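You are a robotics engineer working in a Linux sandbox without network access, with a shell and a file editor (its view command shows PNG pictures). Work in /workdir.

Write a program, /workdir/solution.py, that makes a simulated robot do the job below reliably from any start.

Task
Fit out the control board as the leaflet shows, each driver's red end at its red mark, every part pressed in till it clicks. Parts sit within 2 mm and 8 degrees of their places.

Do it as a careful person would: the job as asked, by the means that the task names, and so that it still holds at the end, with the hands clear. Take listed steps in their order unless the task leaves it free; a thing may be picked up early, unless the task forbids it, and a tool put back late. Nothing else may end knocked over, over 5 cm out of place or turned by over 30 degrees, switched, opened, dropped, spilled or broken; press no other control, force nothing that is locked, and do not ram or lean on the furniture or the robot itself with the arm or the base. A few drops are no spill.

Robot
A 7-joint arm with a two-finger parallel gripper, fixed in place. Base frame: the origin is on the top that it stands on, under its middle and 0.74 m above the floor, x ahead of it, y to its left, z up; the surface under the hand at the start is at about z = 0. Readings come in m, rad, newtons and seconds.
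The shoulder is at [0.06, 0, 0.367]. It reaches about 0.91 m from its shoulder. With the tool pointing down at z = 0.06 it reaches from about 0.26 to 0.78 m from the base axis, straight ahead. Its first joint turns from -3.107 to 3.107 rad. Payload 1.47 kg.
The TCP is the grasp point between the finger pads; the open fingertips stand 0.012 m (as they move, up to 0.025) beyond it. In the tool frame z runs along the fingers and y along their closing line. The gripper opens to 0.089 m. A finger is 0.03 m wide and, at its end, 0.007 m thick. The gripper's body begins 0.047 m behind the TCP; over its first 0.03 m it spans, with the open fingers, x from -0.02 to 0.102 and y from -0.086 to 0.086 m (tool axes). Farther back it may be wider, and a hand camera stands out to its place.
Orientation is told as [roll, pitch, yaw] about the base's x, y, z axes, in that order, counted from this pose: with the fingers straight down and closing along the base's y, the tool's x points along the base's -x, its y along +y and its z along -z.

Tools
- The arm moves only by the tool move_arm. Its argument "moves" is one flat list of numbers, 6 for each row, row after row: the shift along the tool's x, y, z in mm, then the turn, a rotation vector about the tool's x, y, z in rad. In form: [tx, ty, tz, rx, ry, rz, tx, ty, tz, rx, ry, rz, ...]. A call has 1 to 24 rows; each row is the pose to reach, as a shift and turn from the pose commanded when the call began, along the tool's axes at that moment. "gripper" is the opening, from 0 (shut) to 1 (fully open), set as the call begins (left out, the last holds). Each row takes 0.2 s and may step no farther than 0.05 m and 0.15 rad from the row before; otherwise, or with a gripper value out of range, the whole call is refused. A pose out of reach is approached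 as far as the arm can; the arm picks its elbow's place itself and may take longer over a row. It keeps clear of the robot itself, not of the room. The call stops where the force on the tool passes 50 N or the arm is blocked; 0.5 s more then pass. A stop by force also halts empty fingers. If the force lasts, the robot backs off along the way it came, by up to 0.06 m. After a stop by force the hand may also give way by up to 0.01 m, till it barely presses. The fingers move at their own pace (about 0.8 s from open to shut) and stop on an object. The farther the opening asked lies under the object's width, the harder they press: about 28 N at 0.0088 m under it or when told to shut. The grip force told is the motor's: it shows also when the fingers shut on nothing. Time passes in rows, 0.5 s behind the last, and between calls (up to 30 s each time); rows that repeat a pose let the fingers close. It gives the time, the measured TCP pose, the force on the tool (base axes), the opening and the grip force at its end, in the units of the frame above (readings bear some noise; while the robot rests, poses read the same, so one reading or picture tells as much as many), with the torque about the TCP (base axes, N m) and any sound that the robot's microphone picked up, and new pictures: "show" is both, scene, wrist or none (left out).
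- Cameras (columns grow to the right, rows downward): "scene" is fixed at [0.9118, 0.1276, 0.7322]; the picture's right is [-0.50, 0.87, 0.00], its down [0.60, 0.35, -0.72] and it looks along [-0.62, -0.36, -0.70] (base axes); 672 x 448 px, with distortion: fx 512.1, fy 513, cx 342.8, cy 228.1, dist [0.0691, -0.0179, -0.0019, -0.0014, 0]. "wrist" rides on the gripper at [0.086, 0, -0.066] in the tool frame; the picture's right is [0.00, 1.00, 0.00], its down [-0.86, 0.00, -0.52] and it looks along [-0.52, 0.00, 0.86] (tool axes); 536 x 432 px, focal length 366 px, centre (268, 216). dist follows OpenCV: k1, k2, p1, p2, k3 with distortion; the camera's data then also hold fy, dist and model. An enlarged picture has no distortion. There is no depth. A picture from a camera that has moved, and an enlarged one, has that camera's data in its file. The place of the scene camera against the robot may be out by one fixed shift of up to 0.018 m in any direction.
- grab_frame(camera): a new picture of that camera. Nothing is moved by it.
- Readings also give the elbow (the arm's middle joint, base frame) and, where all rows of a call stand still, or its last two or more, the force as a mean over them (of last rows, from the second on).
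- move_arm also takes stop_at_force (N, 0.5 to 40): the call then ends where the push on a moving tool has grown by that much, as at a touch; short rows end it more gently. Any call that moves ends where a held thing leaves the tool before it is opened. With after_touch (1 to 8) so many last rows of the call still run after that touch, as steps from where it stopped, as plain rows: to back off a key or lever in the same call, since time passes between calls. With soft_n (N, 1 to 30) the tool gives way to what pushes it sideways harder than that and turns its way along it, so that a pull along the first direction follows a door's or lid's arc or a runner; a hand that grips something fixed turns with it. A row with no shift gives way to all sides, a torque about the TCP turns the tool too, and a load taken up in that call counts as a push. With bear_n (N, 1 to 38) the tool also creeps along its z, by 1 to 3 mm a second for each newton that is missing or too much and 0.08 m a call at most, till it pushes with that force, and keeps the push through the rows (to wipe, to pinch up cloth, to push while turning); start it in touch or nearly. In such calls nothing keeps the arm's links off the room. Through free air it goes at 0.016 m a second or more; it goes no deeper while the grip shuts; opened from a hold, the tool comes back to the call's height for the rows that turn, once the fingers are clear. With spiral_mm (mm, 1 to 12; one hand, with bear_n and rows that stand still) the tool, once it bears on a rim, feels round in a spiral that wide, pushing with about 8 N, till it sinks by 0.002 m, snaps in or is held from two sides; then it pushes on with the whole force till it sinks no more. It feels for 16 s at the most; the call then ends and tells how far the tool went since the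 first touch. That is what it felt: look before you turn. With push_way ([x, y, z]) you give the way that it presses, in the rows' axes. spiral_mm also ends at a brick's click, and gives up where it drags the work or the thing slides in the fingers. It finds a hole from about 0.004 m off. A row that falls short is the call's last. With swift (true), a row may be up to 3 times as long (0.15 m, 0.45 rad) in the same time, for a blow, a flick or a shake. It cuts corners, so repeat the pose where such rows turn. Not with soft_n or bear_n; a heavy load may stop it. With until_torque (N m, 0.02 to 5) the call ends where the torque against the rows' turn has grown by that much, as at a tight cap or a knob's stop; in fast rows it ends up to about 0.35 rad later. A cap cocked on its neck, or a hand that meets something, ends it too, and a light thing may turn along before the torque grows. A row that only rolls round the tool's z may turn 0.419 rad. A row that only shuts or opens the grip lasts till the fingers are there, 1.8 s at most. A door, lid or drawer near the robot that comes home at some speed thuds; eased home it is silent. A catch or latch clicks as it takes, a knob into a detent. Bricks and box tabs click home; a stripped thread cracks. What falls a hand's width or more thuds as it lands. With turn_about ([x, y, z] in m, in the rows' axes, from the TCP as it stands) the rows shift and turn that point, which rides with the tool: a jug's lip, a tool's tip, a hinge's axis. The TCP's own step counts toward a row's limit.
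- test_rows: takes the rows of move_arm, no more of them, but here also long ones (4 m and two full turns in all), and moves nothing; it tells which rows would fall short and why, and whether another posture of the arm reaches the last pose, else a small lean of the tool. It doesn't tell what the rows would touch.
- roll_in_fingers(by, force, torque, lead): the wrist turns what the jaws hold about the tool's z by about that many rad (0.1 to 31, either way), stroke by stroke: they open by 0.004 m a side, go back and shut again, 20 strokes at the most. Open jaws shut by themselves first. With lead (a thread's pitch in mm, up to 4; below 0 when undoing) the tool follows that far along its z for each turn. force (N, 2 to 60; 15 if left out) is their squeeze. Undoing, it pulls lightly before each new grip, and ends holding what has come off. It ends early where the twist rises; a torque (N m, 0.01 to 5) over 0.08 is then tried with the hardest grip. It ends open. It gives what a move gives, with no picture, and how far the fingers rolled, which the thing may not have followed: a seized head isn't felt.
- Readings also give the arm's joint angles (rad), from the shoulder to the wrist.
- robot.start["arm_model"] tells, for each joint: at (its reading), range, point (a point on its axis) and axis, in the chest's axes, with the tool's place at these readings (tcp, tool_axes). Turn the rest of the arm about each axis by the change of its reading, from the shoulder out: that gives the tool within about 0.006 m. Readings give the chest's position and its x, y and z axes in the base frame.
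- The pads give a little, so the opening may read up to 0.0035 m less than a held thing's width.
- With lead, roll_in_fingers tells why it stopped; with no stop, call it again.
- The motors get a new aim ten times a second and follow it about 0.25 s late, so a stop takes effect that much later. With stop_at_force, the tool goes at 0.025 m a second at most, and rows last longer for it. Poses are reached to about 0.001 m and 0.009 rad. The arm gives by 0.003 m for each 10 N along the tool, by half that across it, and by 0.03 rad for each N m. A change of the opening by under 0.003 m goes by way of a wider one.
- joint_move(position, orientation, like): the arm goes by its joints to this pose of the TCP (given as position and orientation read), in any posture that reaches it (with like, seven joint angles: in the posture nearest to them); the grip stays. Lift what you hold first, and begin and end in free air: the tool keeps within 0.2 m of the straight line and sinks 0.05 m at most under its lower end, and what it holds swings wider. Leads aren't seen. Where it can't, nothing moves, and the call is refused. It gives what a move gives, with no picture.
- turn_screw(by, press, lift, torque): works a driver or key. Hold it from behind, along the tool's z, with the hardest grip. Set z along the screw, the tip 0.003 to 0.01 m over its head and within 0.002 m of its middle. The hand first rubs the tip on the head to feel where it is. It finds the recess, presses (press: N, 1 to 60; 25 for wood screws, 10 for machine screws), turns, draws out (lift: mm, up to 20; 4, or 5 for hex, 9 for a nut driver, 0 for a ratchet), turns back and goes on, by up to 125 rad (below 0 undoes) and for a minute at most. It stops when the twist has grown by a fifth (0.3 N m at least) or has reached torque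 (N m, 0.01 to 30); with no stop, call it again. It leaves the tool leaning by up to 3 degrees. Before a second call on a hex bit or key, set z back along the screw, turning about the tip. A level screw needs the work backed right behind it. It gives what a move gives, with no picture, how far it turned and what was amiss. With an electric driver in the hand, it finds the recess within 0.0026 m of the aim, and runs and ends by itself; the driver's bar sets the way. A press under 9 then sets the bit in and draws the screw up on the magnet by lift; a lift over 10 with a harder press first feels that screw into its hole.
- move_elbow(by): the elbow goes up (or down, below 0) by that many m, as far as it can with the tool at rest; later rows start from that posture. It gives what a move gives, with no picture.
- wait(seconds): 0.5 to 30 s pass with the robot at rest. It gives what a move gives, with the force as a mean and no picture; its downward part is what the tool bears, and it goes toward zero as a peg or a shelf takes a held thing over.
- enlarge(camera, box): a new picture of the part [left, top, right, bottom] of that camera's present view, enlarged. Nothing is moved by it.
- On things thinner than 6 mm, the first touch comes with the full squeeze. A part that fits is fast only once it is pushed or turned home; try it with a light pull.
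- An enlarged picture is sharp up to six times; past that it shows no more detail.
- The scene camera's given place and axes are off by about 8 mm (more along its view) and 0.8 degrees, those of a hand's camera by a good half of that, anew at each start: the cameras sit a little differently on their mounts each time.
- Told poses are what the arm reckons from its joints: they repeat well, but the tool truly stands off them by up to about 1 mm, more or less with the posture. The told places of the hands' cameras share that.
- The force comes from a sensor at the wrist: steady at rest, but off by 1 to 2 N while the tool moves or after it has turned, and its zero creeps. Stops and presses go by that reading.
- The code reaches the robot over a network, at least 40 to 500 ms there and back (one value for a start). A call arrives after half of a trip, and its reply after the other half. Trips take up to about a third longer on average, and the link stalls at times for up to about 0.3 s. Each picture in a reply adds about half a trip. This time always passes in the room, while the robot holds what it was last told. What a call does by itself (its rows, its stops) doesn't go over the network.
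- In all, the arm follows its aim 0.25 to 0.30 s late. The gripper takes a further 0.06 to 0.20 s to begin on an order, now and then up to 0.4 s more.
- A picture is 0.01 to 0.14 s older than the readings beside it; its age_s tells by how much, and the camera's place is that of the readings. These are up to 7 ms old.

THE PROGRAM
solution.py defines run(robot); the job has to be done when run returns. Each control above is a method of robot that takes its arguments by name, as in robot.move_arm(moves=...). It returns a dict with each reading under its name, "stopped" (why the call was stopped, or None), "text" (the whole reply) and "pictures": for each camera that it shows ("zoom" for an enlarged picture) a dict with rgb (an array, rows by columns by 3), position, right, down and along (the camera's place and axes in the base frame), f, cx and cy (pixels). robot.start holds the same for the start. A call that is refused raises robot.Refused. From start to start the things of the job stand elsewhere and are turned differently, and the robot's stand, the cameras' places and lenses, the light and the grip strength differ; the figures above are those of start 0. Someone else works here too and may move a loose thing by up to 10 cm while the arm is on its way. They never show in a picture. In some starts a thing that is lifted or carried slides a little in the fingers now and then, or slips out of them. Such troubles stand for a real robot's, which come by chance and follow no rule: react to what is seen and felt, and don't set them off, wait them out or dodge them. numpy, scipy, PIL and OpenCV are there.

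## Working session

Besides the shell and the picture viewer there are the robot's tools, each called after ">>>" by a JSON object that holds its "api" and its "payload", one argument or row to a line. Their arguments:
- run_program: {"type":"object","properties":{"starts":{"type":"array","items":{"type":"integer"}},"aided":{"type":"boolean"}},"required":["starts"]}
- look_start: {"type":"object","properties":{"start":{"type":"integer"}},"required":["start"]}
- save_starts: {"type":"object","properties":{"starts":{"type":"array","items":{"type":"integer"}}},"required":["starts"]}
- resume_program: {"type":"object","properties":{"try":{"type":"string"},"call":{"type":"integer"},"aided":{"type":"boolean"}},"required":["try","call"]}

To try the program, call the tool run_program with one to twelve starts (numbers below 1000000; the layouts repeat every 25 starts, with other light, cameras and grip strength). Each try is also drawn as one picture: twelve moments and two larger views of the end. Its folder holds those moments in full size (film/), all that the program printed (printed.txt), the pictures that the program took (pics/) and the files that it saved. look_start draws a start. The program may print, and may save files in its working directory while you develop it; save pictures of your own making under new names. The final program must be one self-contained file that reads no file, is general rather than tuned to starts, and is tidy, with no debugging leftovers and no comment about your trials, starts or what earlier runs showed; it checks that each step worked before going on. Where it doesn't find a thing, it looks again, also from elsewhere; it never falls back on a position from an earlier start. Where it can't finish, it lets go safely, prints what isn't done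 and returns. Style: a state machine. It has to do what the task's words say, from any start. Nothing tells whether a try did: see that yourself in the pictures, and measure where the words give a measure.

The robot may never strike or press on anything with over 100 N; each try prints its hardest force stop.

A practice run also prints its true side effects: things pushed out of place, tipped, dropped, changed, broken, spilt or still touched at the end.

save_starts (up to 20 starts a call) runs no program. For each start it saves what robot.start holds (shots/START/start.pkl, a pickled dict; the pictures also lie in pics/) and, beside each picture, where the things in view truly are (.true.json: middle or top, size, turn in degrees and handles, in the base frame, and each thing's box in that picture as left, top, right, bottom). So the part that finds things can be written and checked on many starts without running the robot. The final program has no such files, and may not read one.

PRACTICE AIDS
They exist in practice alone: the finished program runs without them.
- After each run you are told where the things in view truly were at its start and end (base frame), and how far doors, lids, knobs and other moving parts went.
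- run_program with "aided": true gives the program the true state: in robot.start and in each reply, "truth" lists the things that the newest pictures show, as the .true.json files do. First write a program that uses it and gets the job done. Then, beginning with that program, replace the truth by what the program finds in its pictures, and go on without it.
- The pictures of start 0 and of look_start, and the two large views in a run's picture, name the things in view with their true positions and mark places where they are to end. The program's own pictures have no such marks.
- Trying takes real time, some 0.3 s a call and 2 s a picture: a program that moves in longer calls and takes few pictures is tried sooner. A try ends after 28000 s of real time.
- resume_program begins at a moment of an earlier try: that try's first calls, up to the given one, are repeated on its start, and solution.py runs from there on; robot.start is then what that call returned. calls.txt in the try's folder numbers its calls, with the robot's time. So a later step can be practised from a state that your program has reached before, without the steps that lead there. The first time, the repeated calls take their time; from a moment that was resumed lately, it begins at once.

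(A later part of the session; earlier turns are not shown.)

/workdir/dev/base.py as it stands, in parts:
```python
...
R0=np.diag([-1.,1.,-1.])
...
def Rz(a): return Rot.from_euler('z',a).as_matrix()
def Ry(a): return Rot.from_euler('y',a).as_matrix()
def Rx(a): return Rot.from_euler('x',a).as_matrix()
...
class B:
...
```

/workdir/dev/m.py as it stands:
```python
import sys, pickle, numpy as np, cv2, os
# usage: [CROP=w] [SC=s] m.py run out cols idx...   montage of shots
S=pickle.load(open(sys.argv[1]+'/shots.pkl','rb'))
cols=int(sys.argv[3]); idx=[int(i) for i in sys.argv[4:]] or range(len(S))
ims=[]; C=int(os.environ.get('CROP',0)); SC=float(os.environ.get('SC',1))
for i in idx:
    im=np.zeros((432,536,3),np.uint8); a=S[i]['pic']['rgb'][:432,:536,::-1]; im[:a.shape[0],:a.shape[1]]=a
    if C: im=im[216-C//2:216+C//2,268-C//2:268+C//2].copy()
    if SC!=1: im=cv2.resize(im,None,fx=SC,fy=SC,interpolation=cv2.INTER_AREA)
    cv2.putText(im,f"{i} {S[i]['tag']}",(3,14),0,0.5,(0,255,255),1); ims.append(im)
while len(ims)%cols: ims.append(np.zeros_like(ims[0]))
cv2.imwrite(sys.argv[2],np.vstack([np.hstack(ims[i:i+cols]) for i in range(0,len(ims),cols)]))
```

View /workdir/tmp/a.png

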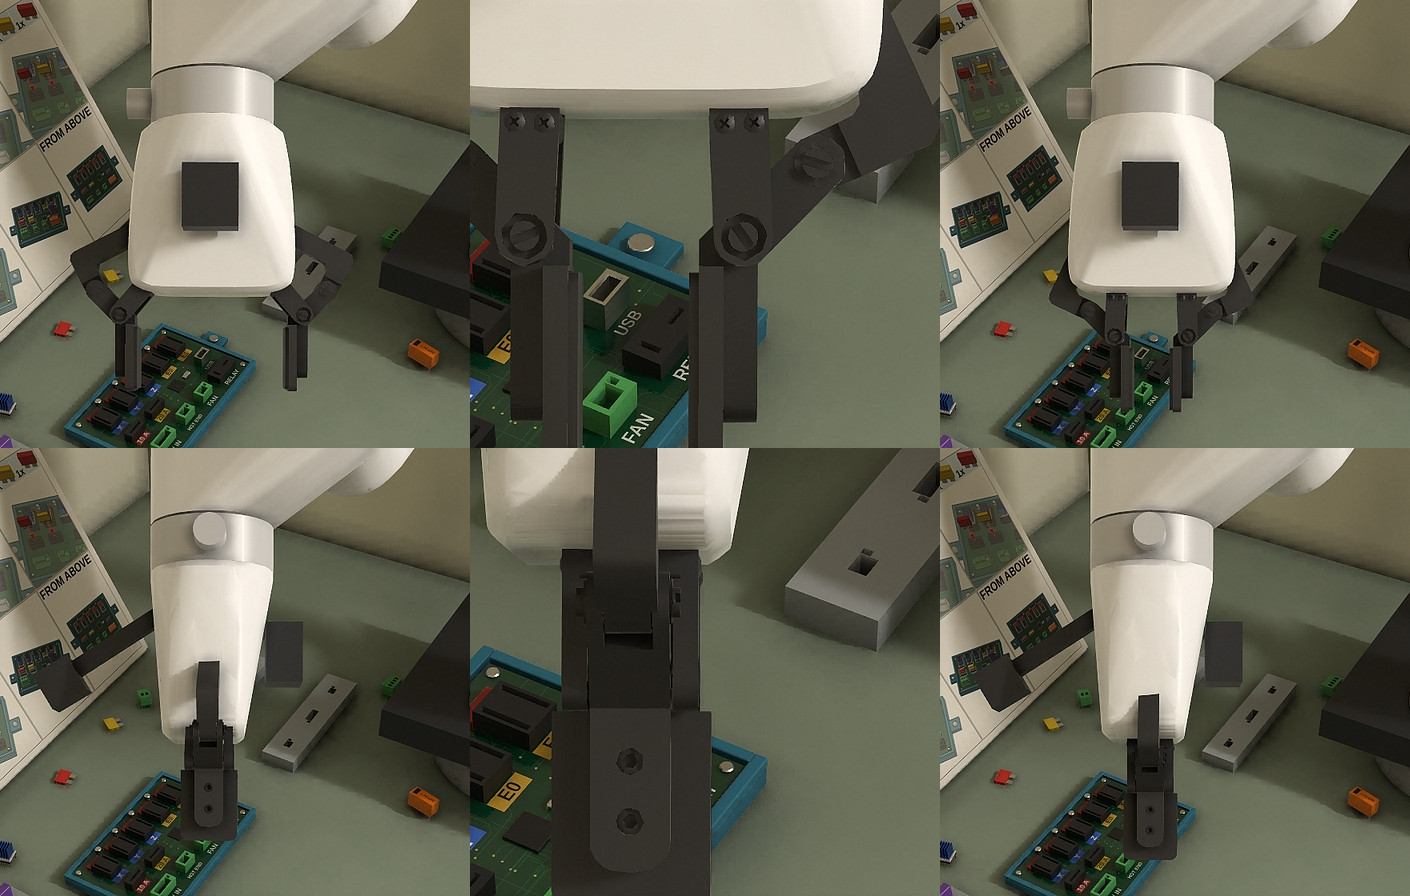

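```bash
cd /workdir
python3 - <<'E'
import pickle, numpy as np
for s in range(30):
    st=pickle.load(open(f'shots/{s}/start.pkl','rb')); w=st['pictures']['wrist']; sc=st['pictures']['scene']
    print(s,st['chest position'],st['joint angles'][2],st['arm_model']['point'][0],w['f'],w['rgb'].shape,sc['rgb'].shape,'dist' in w, st['gripper_width'])
E
cat > dev/ba.py <<'E'
import pickle, numpy as np, cv2, sys
from scipy.spatial.transform import Rotation as Rot
from scipy.optimize import least_squares
from scipy.sparse import lil_matrix
S=pickle.load(open('runs/006_start15/shots.pkl','rb'))[:49]
B0=np.array([0.428,-0.141,0.008]); Rb=Rot.from_euler('z',-45,degrees=True).as_matrix()
def ortho(pic,z,sc=8,cam=None):
    u,v=np.meshgrid((np.arange(200*sc)+.5)/sc-100,60-(np.arange(120*sc)+.5)/sc)
    P=np.stack([u,v,0*u+z],-1)/1000@Rb.T+[*B0[:2],0]
    d=P-pic['position']; Z=d@pic['along']
    x=pic['cx']-.5+pic['f']*(d@pic['right'])/Z; y=pic['cy']-.5+pic['f']*(d@pic['down'])/Z
    return cv2.remap(pic['rgb'],x.astype('f'),y.astype('f'),cv2.INTER_CUBIC)
if __name__=='__main__':
    o=ortho(S[0]['pic'],8)
    for s in S[1:7]:
        a=ortho(s['pic'],8); m=cv2.erode((a.sum(2)>0).astype('u1'),np.ones((5,5)))>0; o[m]=a[m]
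    o=(255*(o/255.)**0.7).astype('u1')
    for x in range(-90,100,10): cv2.putText(o,str(x),((x+100)*8-10,15),0,0.45,(255,255,0),1); cv2.line(o,((x+100)*8,18),((x+100)*8,30),(255,255,0))
    for y in range(-50,60,10): cv2.putText(o,str(y),(2,(60-y)*8+4),0,0.45,(255,255,0),1); cv2.line(o,(35,(60-y)*8),(45,(60-y)*8),(255,255,0))
    cv2.imwrite('tmp/a.png',o[:,:,::-1])
E
python3 dev/ba.py
```

```text
0 [0.0001, -0.0001, 0.3671] 0.099 [0.06, 0.0, 0.0] 365.5 (432, 536, 3) (448, 672, 3) False 0.0889
1 [-0.0001, 0.0, 0.3671] 0.098 [0.06, 0.0, 0.0] 365.5 (432, 536, 3) (448, 672, 3) False 0.0888
2 [-0.0001, 0.0, 0.367] -1.101 [0.06, 0.0, 0.0] 365.5 (432, 536, 3) (448, 672, 3) False 0.0888
3 [0.0001, -0.0, 0.367] 0.105 [0.06, 0.0, 0.0] 365.5 (432, 536, 3) (448, 672, 3) False 0.0889
4 [-0.0001, 0.0001, 0.3671] 0.188 [0.06, 0.0, 0.0] 365.5 (432, 536, 3) (448, 672, 3) False 0.0888
5 [-0.0001, 0.0001, 0.3669] 0.038 [0.06, 0.0, 0.0] 365.5 (432, 536, 3) (448, 672, 3) False 0.0888
6 [-0.0001, 0.0001, 0.3671] 0.398 [0.06, 0.0, 0.0] 365.5 (432, 536, 3) (448, 672, 3) False 0.0889
7 [-0.0001, 0.0001, 0.367] 0.293 [0.06, 0.0, 0.0] 365.5 (432, 536, 3) (448, 672, 3) False 0.089
8 [-0.0, -0.0001, 0.367] 0.122 [0.06, 0.0, 0.0] 365.5 (432, 536, 3) (448, 672, 3) False 0.0888
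9 [-0.0001, -0.0001, 0.3671] 0.101 [0.06, 0.0, 0.0] 365.5 (432, 536, 3) (448, 672, 3) False 0.0888
10 [0.0001, 0.0001, 0.3671] -0.721 [0.06, 0.0, 0.0] 365.5 (432, 536, 3) (448, 672, 3) False 0.0888
11 [0.0001, 0.0001, 0.3671] 0.298 [0.06, 0.0, 0.0] 365.5 (432, 536, 3) (448, 672, 3) False 0.089
12 [-0.0, 0.0001, 0.367] 1.325 [0.06, 0.0, 0.0] 365.5 (432, 536, 3) (448, 672, 3) False 0.0889
13 [0.0001, 0.0001, 0.367] 1.258 [0.06, 0.0, 0.0] 365.5 (432, 536, 3) (448, 672, 3) False 0.0888
14 [0.0, 0.0, 0.3671] 0.103 [0.06, 0.0, 0.0] 365.5 (432, 536, 3) (448, 672, 3) False 0.0888
15 [0.0001, 0.0001, 0.367] -0.431 [0.06, 0.0, 0.0] 365.5 (432, 536, 3) (448, 672, 3) False 0.0888
16 [-0.0001, -0.0002, 0.3669] 0.012 [0.06, 0.0, 0.0] 365.5 (432, 536, 3) (448, 672, 3) False 0.0888
17 [-0.0001, 0.0001, 0.3671] -1.934 [0.06, 0.0, 0.0] 365.5 (432, 536, 3) (448, 672, 3) False 0.0888
18 [0.0001, -0.0, 0.367] 0.112 [0.06, 0.0, 0.0] 365.5 (432, 536, 3) (448, 672, 3) False 0.0888
19 [0.0001, 0.0, 0.3669] 0.106 [0.06, 0.0, 0.0] 365.5 (432, 536, 3) (448, 672, 3) False 0.0887
20 [0.0001, -0.0001, 0.367] -1.126 [0.06, 0.0, 0.0] 365.5 (432, 536, 3) (448, 672, 3) False 0.0888
21 [0.0001, -0.0001, 0.367] 1.159 [0.06, 0.0, 0.0] 365.5 (432, 536, 3) (448, 672, 3) False 0.0887
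22 [0.0001, -0.0001, 0.3669] 1.689 [0.06, 0.0, 0.0] 365.5 (432, 536, 3) (448, 672, 3) False 0.0888
23 [-0.0, 0.0001, 0.367] 0.295 [0.06, 0.0, 0.0] 365.5 (432, 536, 3) (448, 672, 3) False 0.0888
24 [0.0001, 0.0002, 0.367] 0.112 [0.06, 0.0, 0.0] 365.5 (432, 536, 3) (448, 672, 3) False 0.0888
25 [-0.0, -0.0, 0.3672] 0.094 [0.06, 0.0, 0.0] 365.5 (432, 536, 3) (448, 672, 3) False 0.0888
26 [0.0001, 0.0002, 0.3671] 1.484 [0.06, 0.0, 0.0] 365.5 (432, 536, 3) (448, 672, 3) False 0.0888
27 [0.0001, 0.0001, 0.3671] 0.419 [0.06, 0.0, 0.0] 365.5 (432, 536, 3) (448, 672, 3) False 0.0887
28 [-0.0, 0.0001, 0.367] 0.129 [0.06, 0.0, 0.0] 365.5 (432, 536, 3) (448, 672, 3) False 0.089
29 [-0.0001, -0.0, 0.3673] 0.108 [0.06, 0.0, 0.0] 365.5 (432, 536, 3) (448, 672, 3) False 0.0888
```

View /workdir/tmp/a.png

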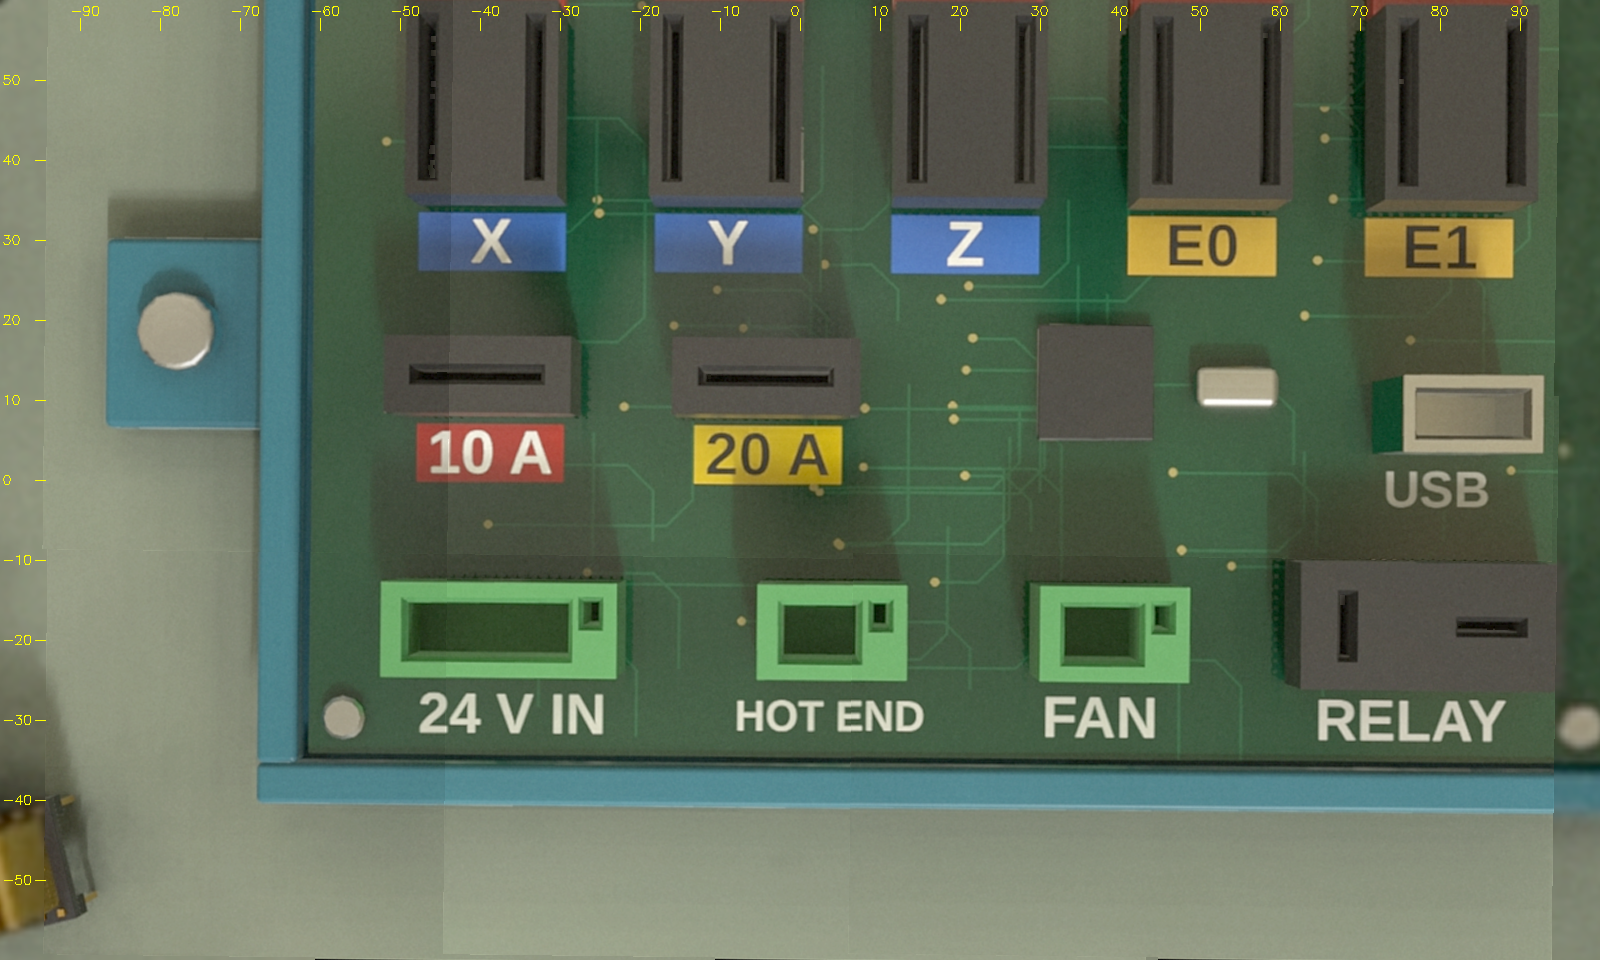

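```bash
cd /workdir; mkdir -p src; cat > src/10_geometry.py <<'E'
import itertools
import math

import cv2
import numpy as np
from scipy.optimize import least_squares
from scipy.spatial.transform import Rotation

# ----------------------------------------------------------------------------
# Geometry. Lengths are in mm, angles in rad, poses are 4 x 4 matrices.
# ----------------------------------------------------------------------------

EX, EY, EZ = np.eye(3)
DEG = math.pi / 180


def pose(rotation=None, position=(0, 0, 0)):
    T = np.eye(4)
    if rotation is not None:
        T[:3, :3] = rotation
    T[:3, 3] = position
    return T


def inverse(T):
    return pose(T[:3, :3].T, -T[:3, :3].T @ T[:3, 3])


def apply(T, points):
    return np.asarray(points, float) @ T[:3, :3].T + T[:3, 3]


def turn(vector):
    return cv2.Rodrigues(np.asarray(vector, float))[0]


def rotvec(R):
    return Rotation.from_matrix(R).as_rotvec()


def unit(v):
    return v / np.maximum(np.linalg.norm(v, axis=-1, keepdims=True), 1e-12)


def wrap(angle):
    return (angle + math.pi) % (2 * math.pi) - math.pi


def shifted(T, shift):
    return pose(T[:3, :3], T[:3, 3] + shift)


def nudged(T, twist):
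    """T shifted by twist[:3] and turned about its own origin by twist[3:]."""
    return pose(turn(twist[3:]) @ T[:3, :3], T[:3, 3] + twist[:3])


def difference(A, B):
    """The twist that takes B to A."""
    return np.r_[A[:3, 3] - B[:3, 3], rotvec(A[:3, :3] @ B[:3, :3].T)]


def flat_pose(x, y, yaw, z=0.0):
    return pose(turn(EZ * yaw), (x, y, z))


def heading(v):
    return math.atan2(v[1], v[0])


def box(material, x, y, z, bevel=0.0):
    """A box by its extents; a single number stands for a size about zero."""
    spans = [(-s / 2, s / 2) if np.isscalar(s) else s for s in (x, y, z)]
    return material, [s[0] for s in spans], [s[1] for s in spans], bevel


def span(middle, size):
    return middle - size / 2, middle + size / 2


CORNERS = np.array(list(itertools.product((0, 1), repeat=3)))


class Shape:
    """A rigid thing made of coloured boxes, with points sampled on their edges."""

    def __init__(self, boxes, spacing=1.0):
        self.boxes = boxes
        self.material = np.array([MATERIALS.index(b[0]) for b in boxes])
        self.lo = np.array([b[1] for b in boxes], float)
        self.hi = np.array([b[2] for b in boxes], float)
        self.bevel = np.array([b[3] for b in boxes], float)
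        self.corners = self.lo[:, None] + CORNERS * (self.hi - self.lo)[:, None]
        self.low, self.high = self.lo.min(0), self.hi.max(0)
        self.middle = (self.low + self.high) / 2
        self.radius = np.linalg.norm(self.high - self.low) / 2
        rows = []
        for k, axis, s, t in itertools.product(range(len(boxes)), range(3), (0, 1), (0, 1)):
            length = self.hi[k, axis] - self.lo[k, axis]
            usable = length - 2 * self.bevel[k] - 0.5
            if usable < 0.1:
                continue
            count = max(1, round(usable / spacing))
            for share in 0.5 + ((np.arange(count) + 0.5) / count - 0.5) * usable / length:
                rows.append((k, axis, s, t, share))
        self.edge_rows = rows = np.array(rows)
        self.edge_box, axis = rows[:, 0].astype(int), rows[:, 1].astype(int)
        self.along = np.eye(3)[axis]
        first, second = np.eye(3)[(axis + 1) % 3], np.eye(3)[(axis + 2) % 3]
        self.side1, self.side2 = first * (2 * rows[:, 2:3] - 1), second * (2 * rows[:, 3:4] - 1)
        self.share = first * rows[:, 2:3] + second * rows[:, 3:4] + self.along * rows[:, 4:5]
        self.edge = self.lo[self.edge_box] + self.share * (self.hi - self.lo)[self.edge_box]

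    def cast(self, origin, rays, shrink=0.0):
        """For each ray: where it first meets a box (in ray lengths), the box, the face's axis."""
        inv = (1 / np.where(np.abs(rays) < 1e-9, 1e-9, rays)).astype(np.float32)
        inset = np.minimum(shrink, 0.45 * (self.hi - self.lo))
        lo, hi = (self.lo + inset - origin).astype(np.float32), (self.hi - inset - origin).astype(np.float32)
        enter, leave = [], None
        for axis in range(3):
            a, b = inv[:, axis, None] * lo[:, axis], inv[:, axis, None] * hi[:, axis]
            enter.append(np.minimum(a, b))
            leave = np.maximum(a, b) if leave is None else np.minimum(leave, np.maximum(a, b))
        depth = np.maximum(np.maximum(enter[0], enter[1]), enter[2])
        depth[(depth > leave) | (leave < 0)] = np.inf
        hit, index = depth.argmin(1), np.arange(len(rays))
        return depth[index, hit], hit, np.argmax([e[index, hit] for e in enter], axis=0)

E
cat > dev/core0.py <<'E'
exec(open('/workdir/src/10_geometry.py').read())
import pickle
MATERIALS=['none','blue','gold','red','yellow','green','orange','purple','teal','pcb','white','black','metal','grey']
class View:
    def __init__(s,pic,E=None):
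        s.rgb=pic['rgb']; R=np.c_[pic['right'],pic['down'],pic['along']]
        u,_,vt=np.linalg.svd(R); s.told=pose(u@vt,np.array(pic['position'])*1000)
        s.T=s.told if E is None else s.told@E
        s.f=pic['f']; s.c=np.array([pic['cx'],pic['cy']])-.5
        s.img=cv2.GaussianBlur(s.rgb.astype('f'),(0,0),0.7)
    def project(s,P):
        d=(P-s.T[:3,3])@s.T[:3,:3]; return s.c+s.f*d[...,:2]/d[...,2:]
def samples(shape,T,view):
    o=apply(inverse(T),view.T[:3,3])
    to=unit(o-shape.edge); f1=(to*shape.side1).sum(1)>0; f2=(to*shape.side2).sum(1)>0
    uv=view.project(apply(T,shape.edge)); h,w=view.rgb.shape[:2]
    i=np.nonzero((f1|f2)&(uv>6).all(1)&(uv<[w-7,h-7]).all(1))[0]
    if not len(i): return None
    P=shape.edge[i]; A=shape.along[i]; out=shape.side1[i]+shape.side2[i]
    n=unit(np.cross(A,to[i])); n*=np.where((n*out).sum(1)<0,-1,1)[:,None]
    crease=f1[i]&f2[i]
    ok=shape.cast(o,P-o,0.03)[0]>1
    eps=1.5*np.linalg.norm(P-o,axis=1,keepdims=True)/view.f
    lab=[]
    for sg in (-1,1):
        d,b,ax=shape.cast(o,P+sg*eps*n-o); lab.append(np.where(np.isfinite(d),shape.material[b]*3+ax,0))
    ok&=lab[0]!=lab[1]
    off=np.where(crease[:,None],unit(out),n)-out
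    return dict(i=i[ok],off=off[ok],n=n[ok],a=lab[0][ok]//3,b=lab[1][ok]//3,crease=crease[ok])
def pts(shape,s,src=None):
    src=src or shape; k=src.edge_box[s['i']]
    return shape.lo[k]+src.share[s['i']]*(shape.hi-shape.lo)[k]+s['off']*shape.bevel[k][:,None]
def match(shape,T,view,L,thr=3.0):
    s=samples(shape,T,view)
    if s is None or not len(s['i']): return None
    P=pts(shape,s); uv=view.project(apply(T,P)); t=unit(view.project(apply(T,P+.1*shape.along[s['i']]))-uv); n=np.c_[-t[:,1],t[:,0]]
    x=np.arange(-L-2,L+2.01,0.5); prof=0
    for k in (-1.5,0,1.5):
        q=(uv[:,None]+k*t[:,None]+x[None,:,None]*n[:,None]).astype('f'); prof=prof+cv2.remap(view.img,q[...,0],q[...,1],cv2.INTER_CUBIC,borderMode=cv2.BORDER_REPLICATE)/3
    g=np.linalg.norm(prof[:,4:]-prof[:,:-4],axis=2)/2; x=x[2:-2]
    gg=g[:,1:-1]*((g[:,1:-1]>=g[:,2:])&(g[:,1:-1]>=g[:,:-2]))
    j=(np.sqrt(gg)*np.exp(-.5*(x[1:-1]/(0.7*L))**2)).argmax(1)+1; r=np.arange(len(j))
    a,b,c=g[r,j-1],g[r,j],g[r,j+1]; d=x[j]+0.25*(a-c)/np.minimum(a-2*b+c,-1e-6)
    ok=(gg[r,j-1]>thr)
    s={k:v[ok] for k,v in s.items()}; s['q']=(uv+np.clip(d,-L-1,L+1)[:,None]*n)[ok]; s['m']=n[ok]; s['g']=b[ok]
    return s
def draw(view,shape,T,k=2,img=None,col=(255,0,255)):
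    im=cv2.resize((255*(view.rgb/255.)**.7).astype('u1'),None,fx=k,fy=k,interpolation=cv2.INTER_CUBIC) if img is None else img
    s=samples(shape,T,view)
    if s is not None:
        for p in (view.project(apply(T,pts(shape,s)))+.5)*k-.5: cv2.circle(im,tuple(int(round(v*16)) for v in p),14,col,-1,cv2.LINE_AA,4)
    return im
def solve(fun,x,iters=4,scale=1.0,eps=None):
    for _ in range(iters):
        r,npr=fun(x); J=np.stack([(fun(x+e*1e-3)[0]-r)/1e-3 for e in np.eye(len(x))],1)
        dx=np.zeros(len(x))
        for _ in range(6):
            w=1/(1+((r+J@dx)/scale)**2); w[len(r)-npr:]=1
            dx=-np.linalg.solve((J.T*w)@J+1e-6*np.eye(len(x)),(J.T*w)@r)
        x=x+dx
    return x,fun(x)[0][:len(r)-npr]
E
cat > dev/fitboard.py <<'E'
exec(open('/workdir/dev/core0.py').read())
S=pickle.load(open('runs/006_start15/shots.pkl','rb'))[:49]
P0=dict(zp=8,pitch=29.5,lw=18.4,l0=7.8,l1=15.2,dw=18.6,d0=16.4,d1=40.4,dz=16,sx=6.35,sw=2.2,sv=28.4,sl=20.5,rw=18.4,r1=45,
 f1u=-59,f2u=-24,fw=23.5,fv=-5,fl=9.4,fz=16,fsw=16.5,fsl=2.2,flw=18.4,fl0=-18.6,fl1=-11.2,
 wu=-57,ww=28.5,n1u=-16.5,n2u=17.5,nw=18,pv=-36,pl=11.6,pz=16,ru=56,rW=32.6,rv=-35.5,rl=15.4,rz=16,uu=60,uw=16.6,uv=-9.3,ul=9,uz=18,
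 cu=16.2,cv=-6,cw=14,cz=9.5,Fu=87,Fv=58,Ft=5,Fz=13,Fb=0.7,tu=106,tw=23.5,tz=6)
def build(p):
    p=type('o',(),p); z=p.zp; B=[box('pcb',2*(p.Fu-p.Ft)-1,2*(p.Fv-p.Ft)-1,(0,z))]
    for k in range(5):
        u=(k-2)*p.pitch
        B+=[box('blue' if k<3 else 'yellow',span(u,p.lw),(p.l0,p.l1),(z,z+.02)),box('black',span(u,p.dw),(p.d0,p.d1),(z,p.dz)),box('red',span(u,p.rw),(p.d1,p.r1),(z,z+.02))]
    for u,c in ((p.f1u,'red'),(p.f2u,'yellow')):
        B+=[box('black',span(u,p.fw),span(p.fv,p.fl),(z,p.fz)),box(c,span(u,p.flw),(p.fl0,p.fl1),(z,z+.02))]
    for u,w in ((p.wu,p.ww),(p.n1u,p.nw),(p.n2u,p.nw)): B+=[box('green',span(u,w),span(p.pv,p.pl),(z,p.pz))]
    B+=[box('black',span(p.ru,p.rW),span(p.rv,p.rl),(z,p.rz)),box('metal',span(p.uu,p.uw),span(p.uv,p.ul),(z,p.uz)),box('black',span(p.cu,p.cw),span(p.cv,p.cw),(z,p.cz))]
    for s in (-1,1):
        B+=[box('teal',2*p.Fu,span(s*(p.Fv-p.Ft/2),p.Ft),(0,p.Fz),p.Fb),box('teal',span(s*(p.Fu-p.Ft/2),p.Ft),2*(p.Fv-p.Ft),(0,p.Fz),p.Fb),box('teal',sorted((s*p.Fu,s*p.tu)),p.tw,(0,p.tz),p.Fb)]
    return B
class Lite:
    def __init__(s,B): s.lo=np.array([b[1] for b in B],float); s.hi=np.array([b[2] for b in B],float); s.bevel=np.array([b[3] for b in B],float)
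def tw(x): return np.r_[x[:3],x[3:]/100]
if __name__=='__main__':
    V=[View(s['pic']) for s in S]
    T0=flat_pose(428,-141,-45*DEG)@pose(None,(20.6,18.2,0))
    keys=list(P0); n=len(keys); p0=np.array([P0[k] for k in keys],float)
    x=np.r_[p0,np.zeros(6+6+42+1)]
    def unpack(x): return dict(zip(keys,x[:n])),nudged(T0,tw(x[n:n+6])),nudged(np.eye(4),tw(x[n+6:n+12])),x[n+12:-1].reshape(7,6),x[-1]
    f0=[v.f for v in V]
    def setcams(E,D,df):
        for k,v in enumerate(V): v.T=v.told@E@nudged(np.eye(4),tw(D[k//7])); v.f=f0[k]*(1+df/100)
    for it,(L,wide,wp,wd) in enumerate([(9,1,30,30),(6,1,30,30),(4,1,30,10),(3,1,3,10),(10,0,3,10),(7,0,1,5),(5,0,1,5),(3,0,1,5),(2,0,1,5),(2,0,1,5)]):
        p,T,E,D,df=unpack(x); setcams(E,D,df); sh=Shape(build(p),2.0)
        M=[(v,match(sh,T,v,L)) for k,v in enumerate(V) if (k%7==0)==bool(wide)]; M=[(v,m) for v,m in M if m]
        def fun(x):
            p,T,E,D,df=unpack(x); setcams(E,D,df); li=Lite(build(p))
            r=[((v.project(apply(T,pts(li,m,sh)))-m['q'])*m['m']).sum(1)*np.where(sh.material[sh.edge_box[m['i']]]==8,0.3,1) for v,m in M]
            pr=np.r_[(x[:n]-p0)*wp,x[n+2]*300,x[n+3:n+5]*3,x[n+6:n+12]*.1,(D*[1,1,1,3,3,3]).ravel()*wd,df*(30 if wide else 1)]
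            return np.concatenate(r+[pr]),len(pr)
        x,r=solve(fun,x,1,scale=L/4); print(it,len(r),np.median(abs(r)).round(3),flush=True)
    p,T,E,D,df=unpack(x); setcams(E,D,df)
    print({k:round(float(v),2) for k,v in p.items()}); print('T',x[n:n+6].round(2),'E',x[n+6:n+12].round(2),'df',df); print(D.round(2))
    pickle.dump(unpack(x),open('tmp/board_fit.pkl','wb'))
    sh=Shape(build(p),1.0)
    cv2.imwrite('tmp/a.png',np.vstack([np.hstack([draw(V[k],sh,T,1) for k in r]) for r in ((7,9,11),(13,37,48))])[:,:,::-1])
E
time python3 dev/fitboard.py
```

```text
0 14101 0.96
1 13945 0.595
2 13984 0.513
3 13989 0.31
4 19892 0.518
5 20447 0.406
6 20093 0.313
7 19604 0.232
8 19240 0.205
9 19111 0.199
{'zp': 9.03, 'pitch': 29.22, 'lw': 18.26, 'l0': 7.51, 'l1': 14.75, 'dw': 18.24, 'd0': 14.77, 'd1': 39.05, 'dz': 17.43, 'sx': 6.35, 'sw': 2.2, 'sv': 28.4, 'sl': 20.5, 'rw': 18.12, 'r1': 45.28, 'f1u': -58.45, 'f2u': -24.18, 'fw': 22.27, 'fv': -5.89, 'fl': 9.14, 'fz': 18.92, 'fsw': 16.5, 'fsl': 2.2, 'flw': 18.26, 'fl0': -18.59, 'fl1': -11.37, 'wu': -55.44, 'ww': 27.83, 'n1u': -16.15, 'n2u': 17.1, 'nw': 17.62, 'pv': -36.09, 'pl': 11.22, 'pz': 19.94, 'ru': 55.38, 'rW': 31.33, 'rv': -35.09, 'rl': 15.17, 'rz': 16.9, 'uu': 58.43, 'uw': 16.27, 'uv': -9.92, 'ul': 8.97, 'uz': 21.92, 'cu': 16.04, 'cv': -6.03, 'cw': 14.08, 'cz': 10.47, 'Fu': 85.79, 'Fv': 57.82, 'Ft': 3.37, 'Fz': 9.91, 'Fb': -2.72, 'tu': 107.21, 'tw': 22.85, 'tz': 3.64}
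T [-1.73  1.79  0.    0.05  0.09 -0.11] E [ 1.09 -1.96  1.8  -0.73  0.44 -0.61] df -0.05803729437398045
[[-0.09  0.27  0.35 -0.07  0.01  0.02]
 [ 0.05 -0.12 -0.04  0.08  0.    0.03]
 [ 0.03 -0.21  0.05  0.    0.02 -0.01]
 [-0.09 -0.25  0.04  0.02 -0.04 -0.01]
 [-0.03  0.17 -0.21 -0.08 -0.07  0.01]
 [ 0.08  0.11 -0.12  0.04  0.04 -0.04]
 [ 0.04  0.03 -0.08  0.01  0.04 -0.01]]
real	0m9.206s
user	0m10.773s
sys	0m0.500s
```

View /workdir/tmp/a.png

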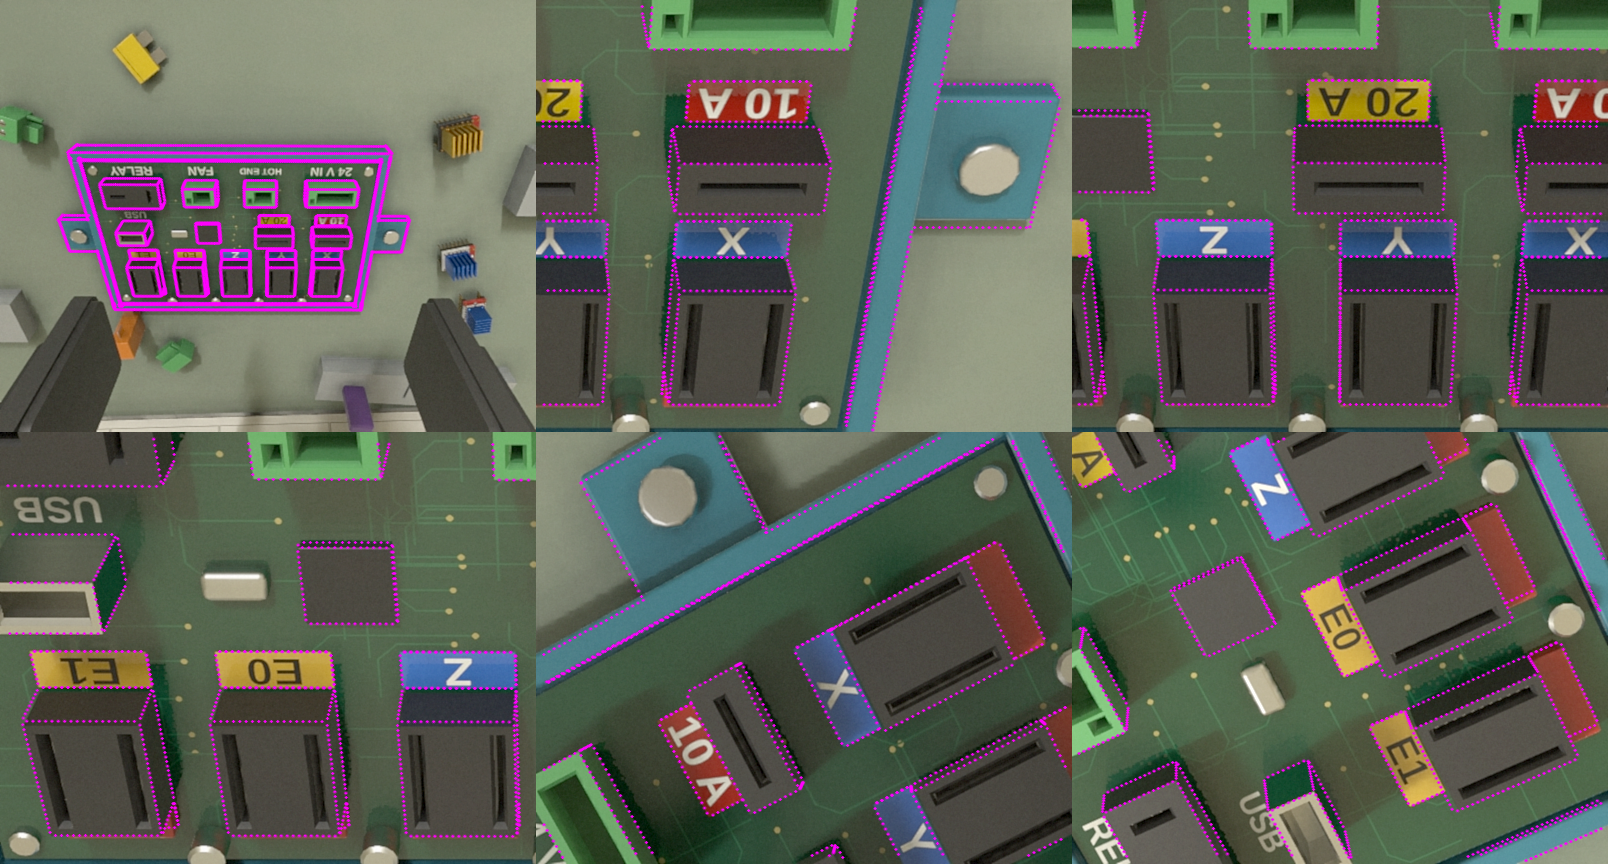

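```bash
cd /workdir; python3 - <<'E'
s=open('dev/fitboard.py').read()
a=s.index('P0=dict'); b=s.index('def build')
s=s[:a]+'''P0=dict(zp=9,pitch=29.0,lw=18,l0=7.4,l1=14.6,dw=18,d0=14.7,d1=38.8,dz=17.5,sx=6.35,sw=2.5,sv=26.9,sl=20.3,rw=18,r1=45,
 f1u=-58,f2u=-24,fw=22,fv=-6,fl=9,fz=19,fsw=16.1,fsl=2.4,flw=18,fl0=-18.5,fl1=-11.3,
 wu=-55,ww=27.6,n1u=-16,n2u=17,nw=17.5,pv=-36,pl=11.2,pz=20,ru=55,rW=31,rv=-35,rl=15,rz=17,uu=58,uw=16.1,uv=-10,ul=8.8,uz=22,
 cu=16,cv=-6,cw=14,cz=10.5,Fu=85.5,Fv=57.5,Ft=5,Fz=12,Fb=0.7,tu=105.5,tw=24,tz=4,
 h0=-11.2,h1=8.7,k0=9.6,k1=12.3,kv0=0.3,kv1=3.9,hw=7.6,g0=-6.2,g1=3.7,j0=4.6,j1=7.3,uhw=13.6,uhl=6.3,b1u=-8,b1w=2.3,b1l=8.2,b2u=8,b2w=2.3,b2l=8.2)
'''+s[b:]
s=s.replace("    for s in (-1,1):\n        B+=[box('teal'","""    D=lambda x,y,z: box('grey',x,y,(z,z+.01))
    for k in range(5): B+=[D(span((k-2)*p.pitch+s*p.sx,p.sw),span(p.sv,p.sl),p.dz) for s in (-1,1)]
    B+=[D(span(u,p.fsw),span(p.fv,p.fsl),p.fz) for u in (p.f1u,p.f2u)]
    B+=[D((p.wu+p.h0,p.wu+p.h1),span(p.pv,p.hw),p.pz),D((p.wu+p.k0,p.wu+p.k1),(p.pv+p.kv0,p.pv+p.kv1),p.pz)]
    for u in (p.n1u,p.n2u): B+=[D((u+p.g0,u+p.g1),span(p.pv,p.hw),p.pz),D((u+p.j0,u+p.j1),(p.pv+p.kv0,p.pv+p.kv1),p.pz)]
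    B+=[D(span(p.uu,p.uhw),span(p.uv,p.uhl),p.uz),D(span(p.ru+p.b1u,p.b1w),span(p.rv,p.b1l),p.rz),D(span(p.ru+p.b2u,p.b2l),span(p.rv,p.b2w),p.rz)]
    for s in (-1,1):
        B+=[box('teal'""")
s=s.replace("pr=np.r_[(x[:n]-p0)*wp,x[n+2]*300","pr=np.r_[(x[:n]-p0)*np.where([k in('pitch','Fb','zp') for k in keys],3000,wp),x[n+2]*1")
s=s.replace("pose(None,(20.6,18.2,0))","pose(None,(18.1,18.2,0))").replace("((7,9,11),(13,37,48))","((1,5,11),(13,37,48))")
open('dev/fitboard.py','w').write(s)
E
python3 dev/fitboard.py
```

```text
0 17832 0.878
1 17404 0.425
2 17840 0.362
3 17764 0.244
4 26265 0.567
5 26044 0.491
6 26044 0.4
7 25153 0.301
8 24135 0.241
9 24641 0.246
{'zp': 9.0, 'pitch': 29.0, 'lw': 18.12, 'l0': 7.55, 'l1': 14.73, 'dw': 18.12, 'd0': 14.75, 'd1': 38.86, 'dz': 17.32, 'sx': 6.35, 'sw': 2.35, 'sv': 26.85, 'sl': 19.01, 'rw': 18.07, 'r1': 45.0, 'f1u': -58.01, 'f2u': -23.99, 'fw': 22.09, 'fv': -5.86, 'fl': 9.26, 'fz': 18.88, 'fsw': 15.99, 'fsl': 2.01, 'flw': 18.11, 'fl0': -18.36, 'fl1': -11.19, 'wu': -55.02, 'ww': 27.61, 'n1u': -16.01, 'n2u': 16.99, 'nw': 17.48, 'pv': -35.74, 'pl': 11.13, 'pz': 19.96, 'ru': 55.01, 'rW': 31.11, 'rv': -34.73, 'rl': 15.03, 'rz': 16.93, 'uu': 57.99, 'uw': 16.12, 'uv': -9.72, 'ul': 8.91, 'uz': 21.88, 'cu': 15.94, 'cv': -5.9, 'cw': 13.97, 'cz': 10.46, 'Fu': 86.02, 'Fv': 57.98, 'Ft': 4.62, 'Fz': 10.14, 'Fb': 0.7, 'tu': 107.87, 'tw': 23.73, 'tz': 2.71, 'h0': -11.39, 'h1': 8.62, 'k0': 9.33, 'k1': 12.22, 'kv0': 0.1, 'kv1': 3.52, 'hw': 7.17, 'g0': -6.3, 'g1': 3.52, 'j0': 4.3, 'j1': 7.12, 'uhw': 13.53, 'uhl': 5.98, 'b1u': -7.73, 'b1w': 2.17, 'b1l': 8.2, 'b2u': 7.02, 'b2w': 1.51, 'b2l': 8.42}
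T [-0.15 -0.03  1.36  0.32 -0.31 -0.1 ] E [ 0.9  -1.87  2.77 -0.86  0.5  -0.62] df -0.2009356838985692
[[-0.14  0.11  0.05  0.02  0.04  0.01]
 [ 0.1   0.02 -0.21 -0.   -0.02 -0.04]
 [ 0.06 -0.18  0.06 -0.07  0.01 -0.02]
 [-0.13  0.16 -0.04  0.06  0.    0.07]
 [-0.03  0.08  0.04  0.03 -0.07 -0.01]
 [ 0.08 -0.08  0.05 -0.02  0.02 -0.03]
 [ 0.06 -0.12  0.05 -0.02  0.02  0.01]]
```

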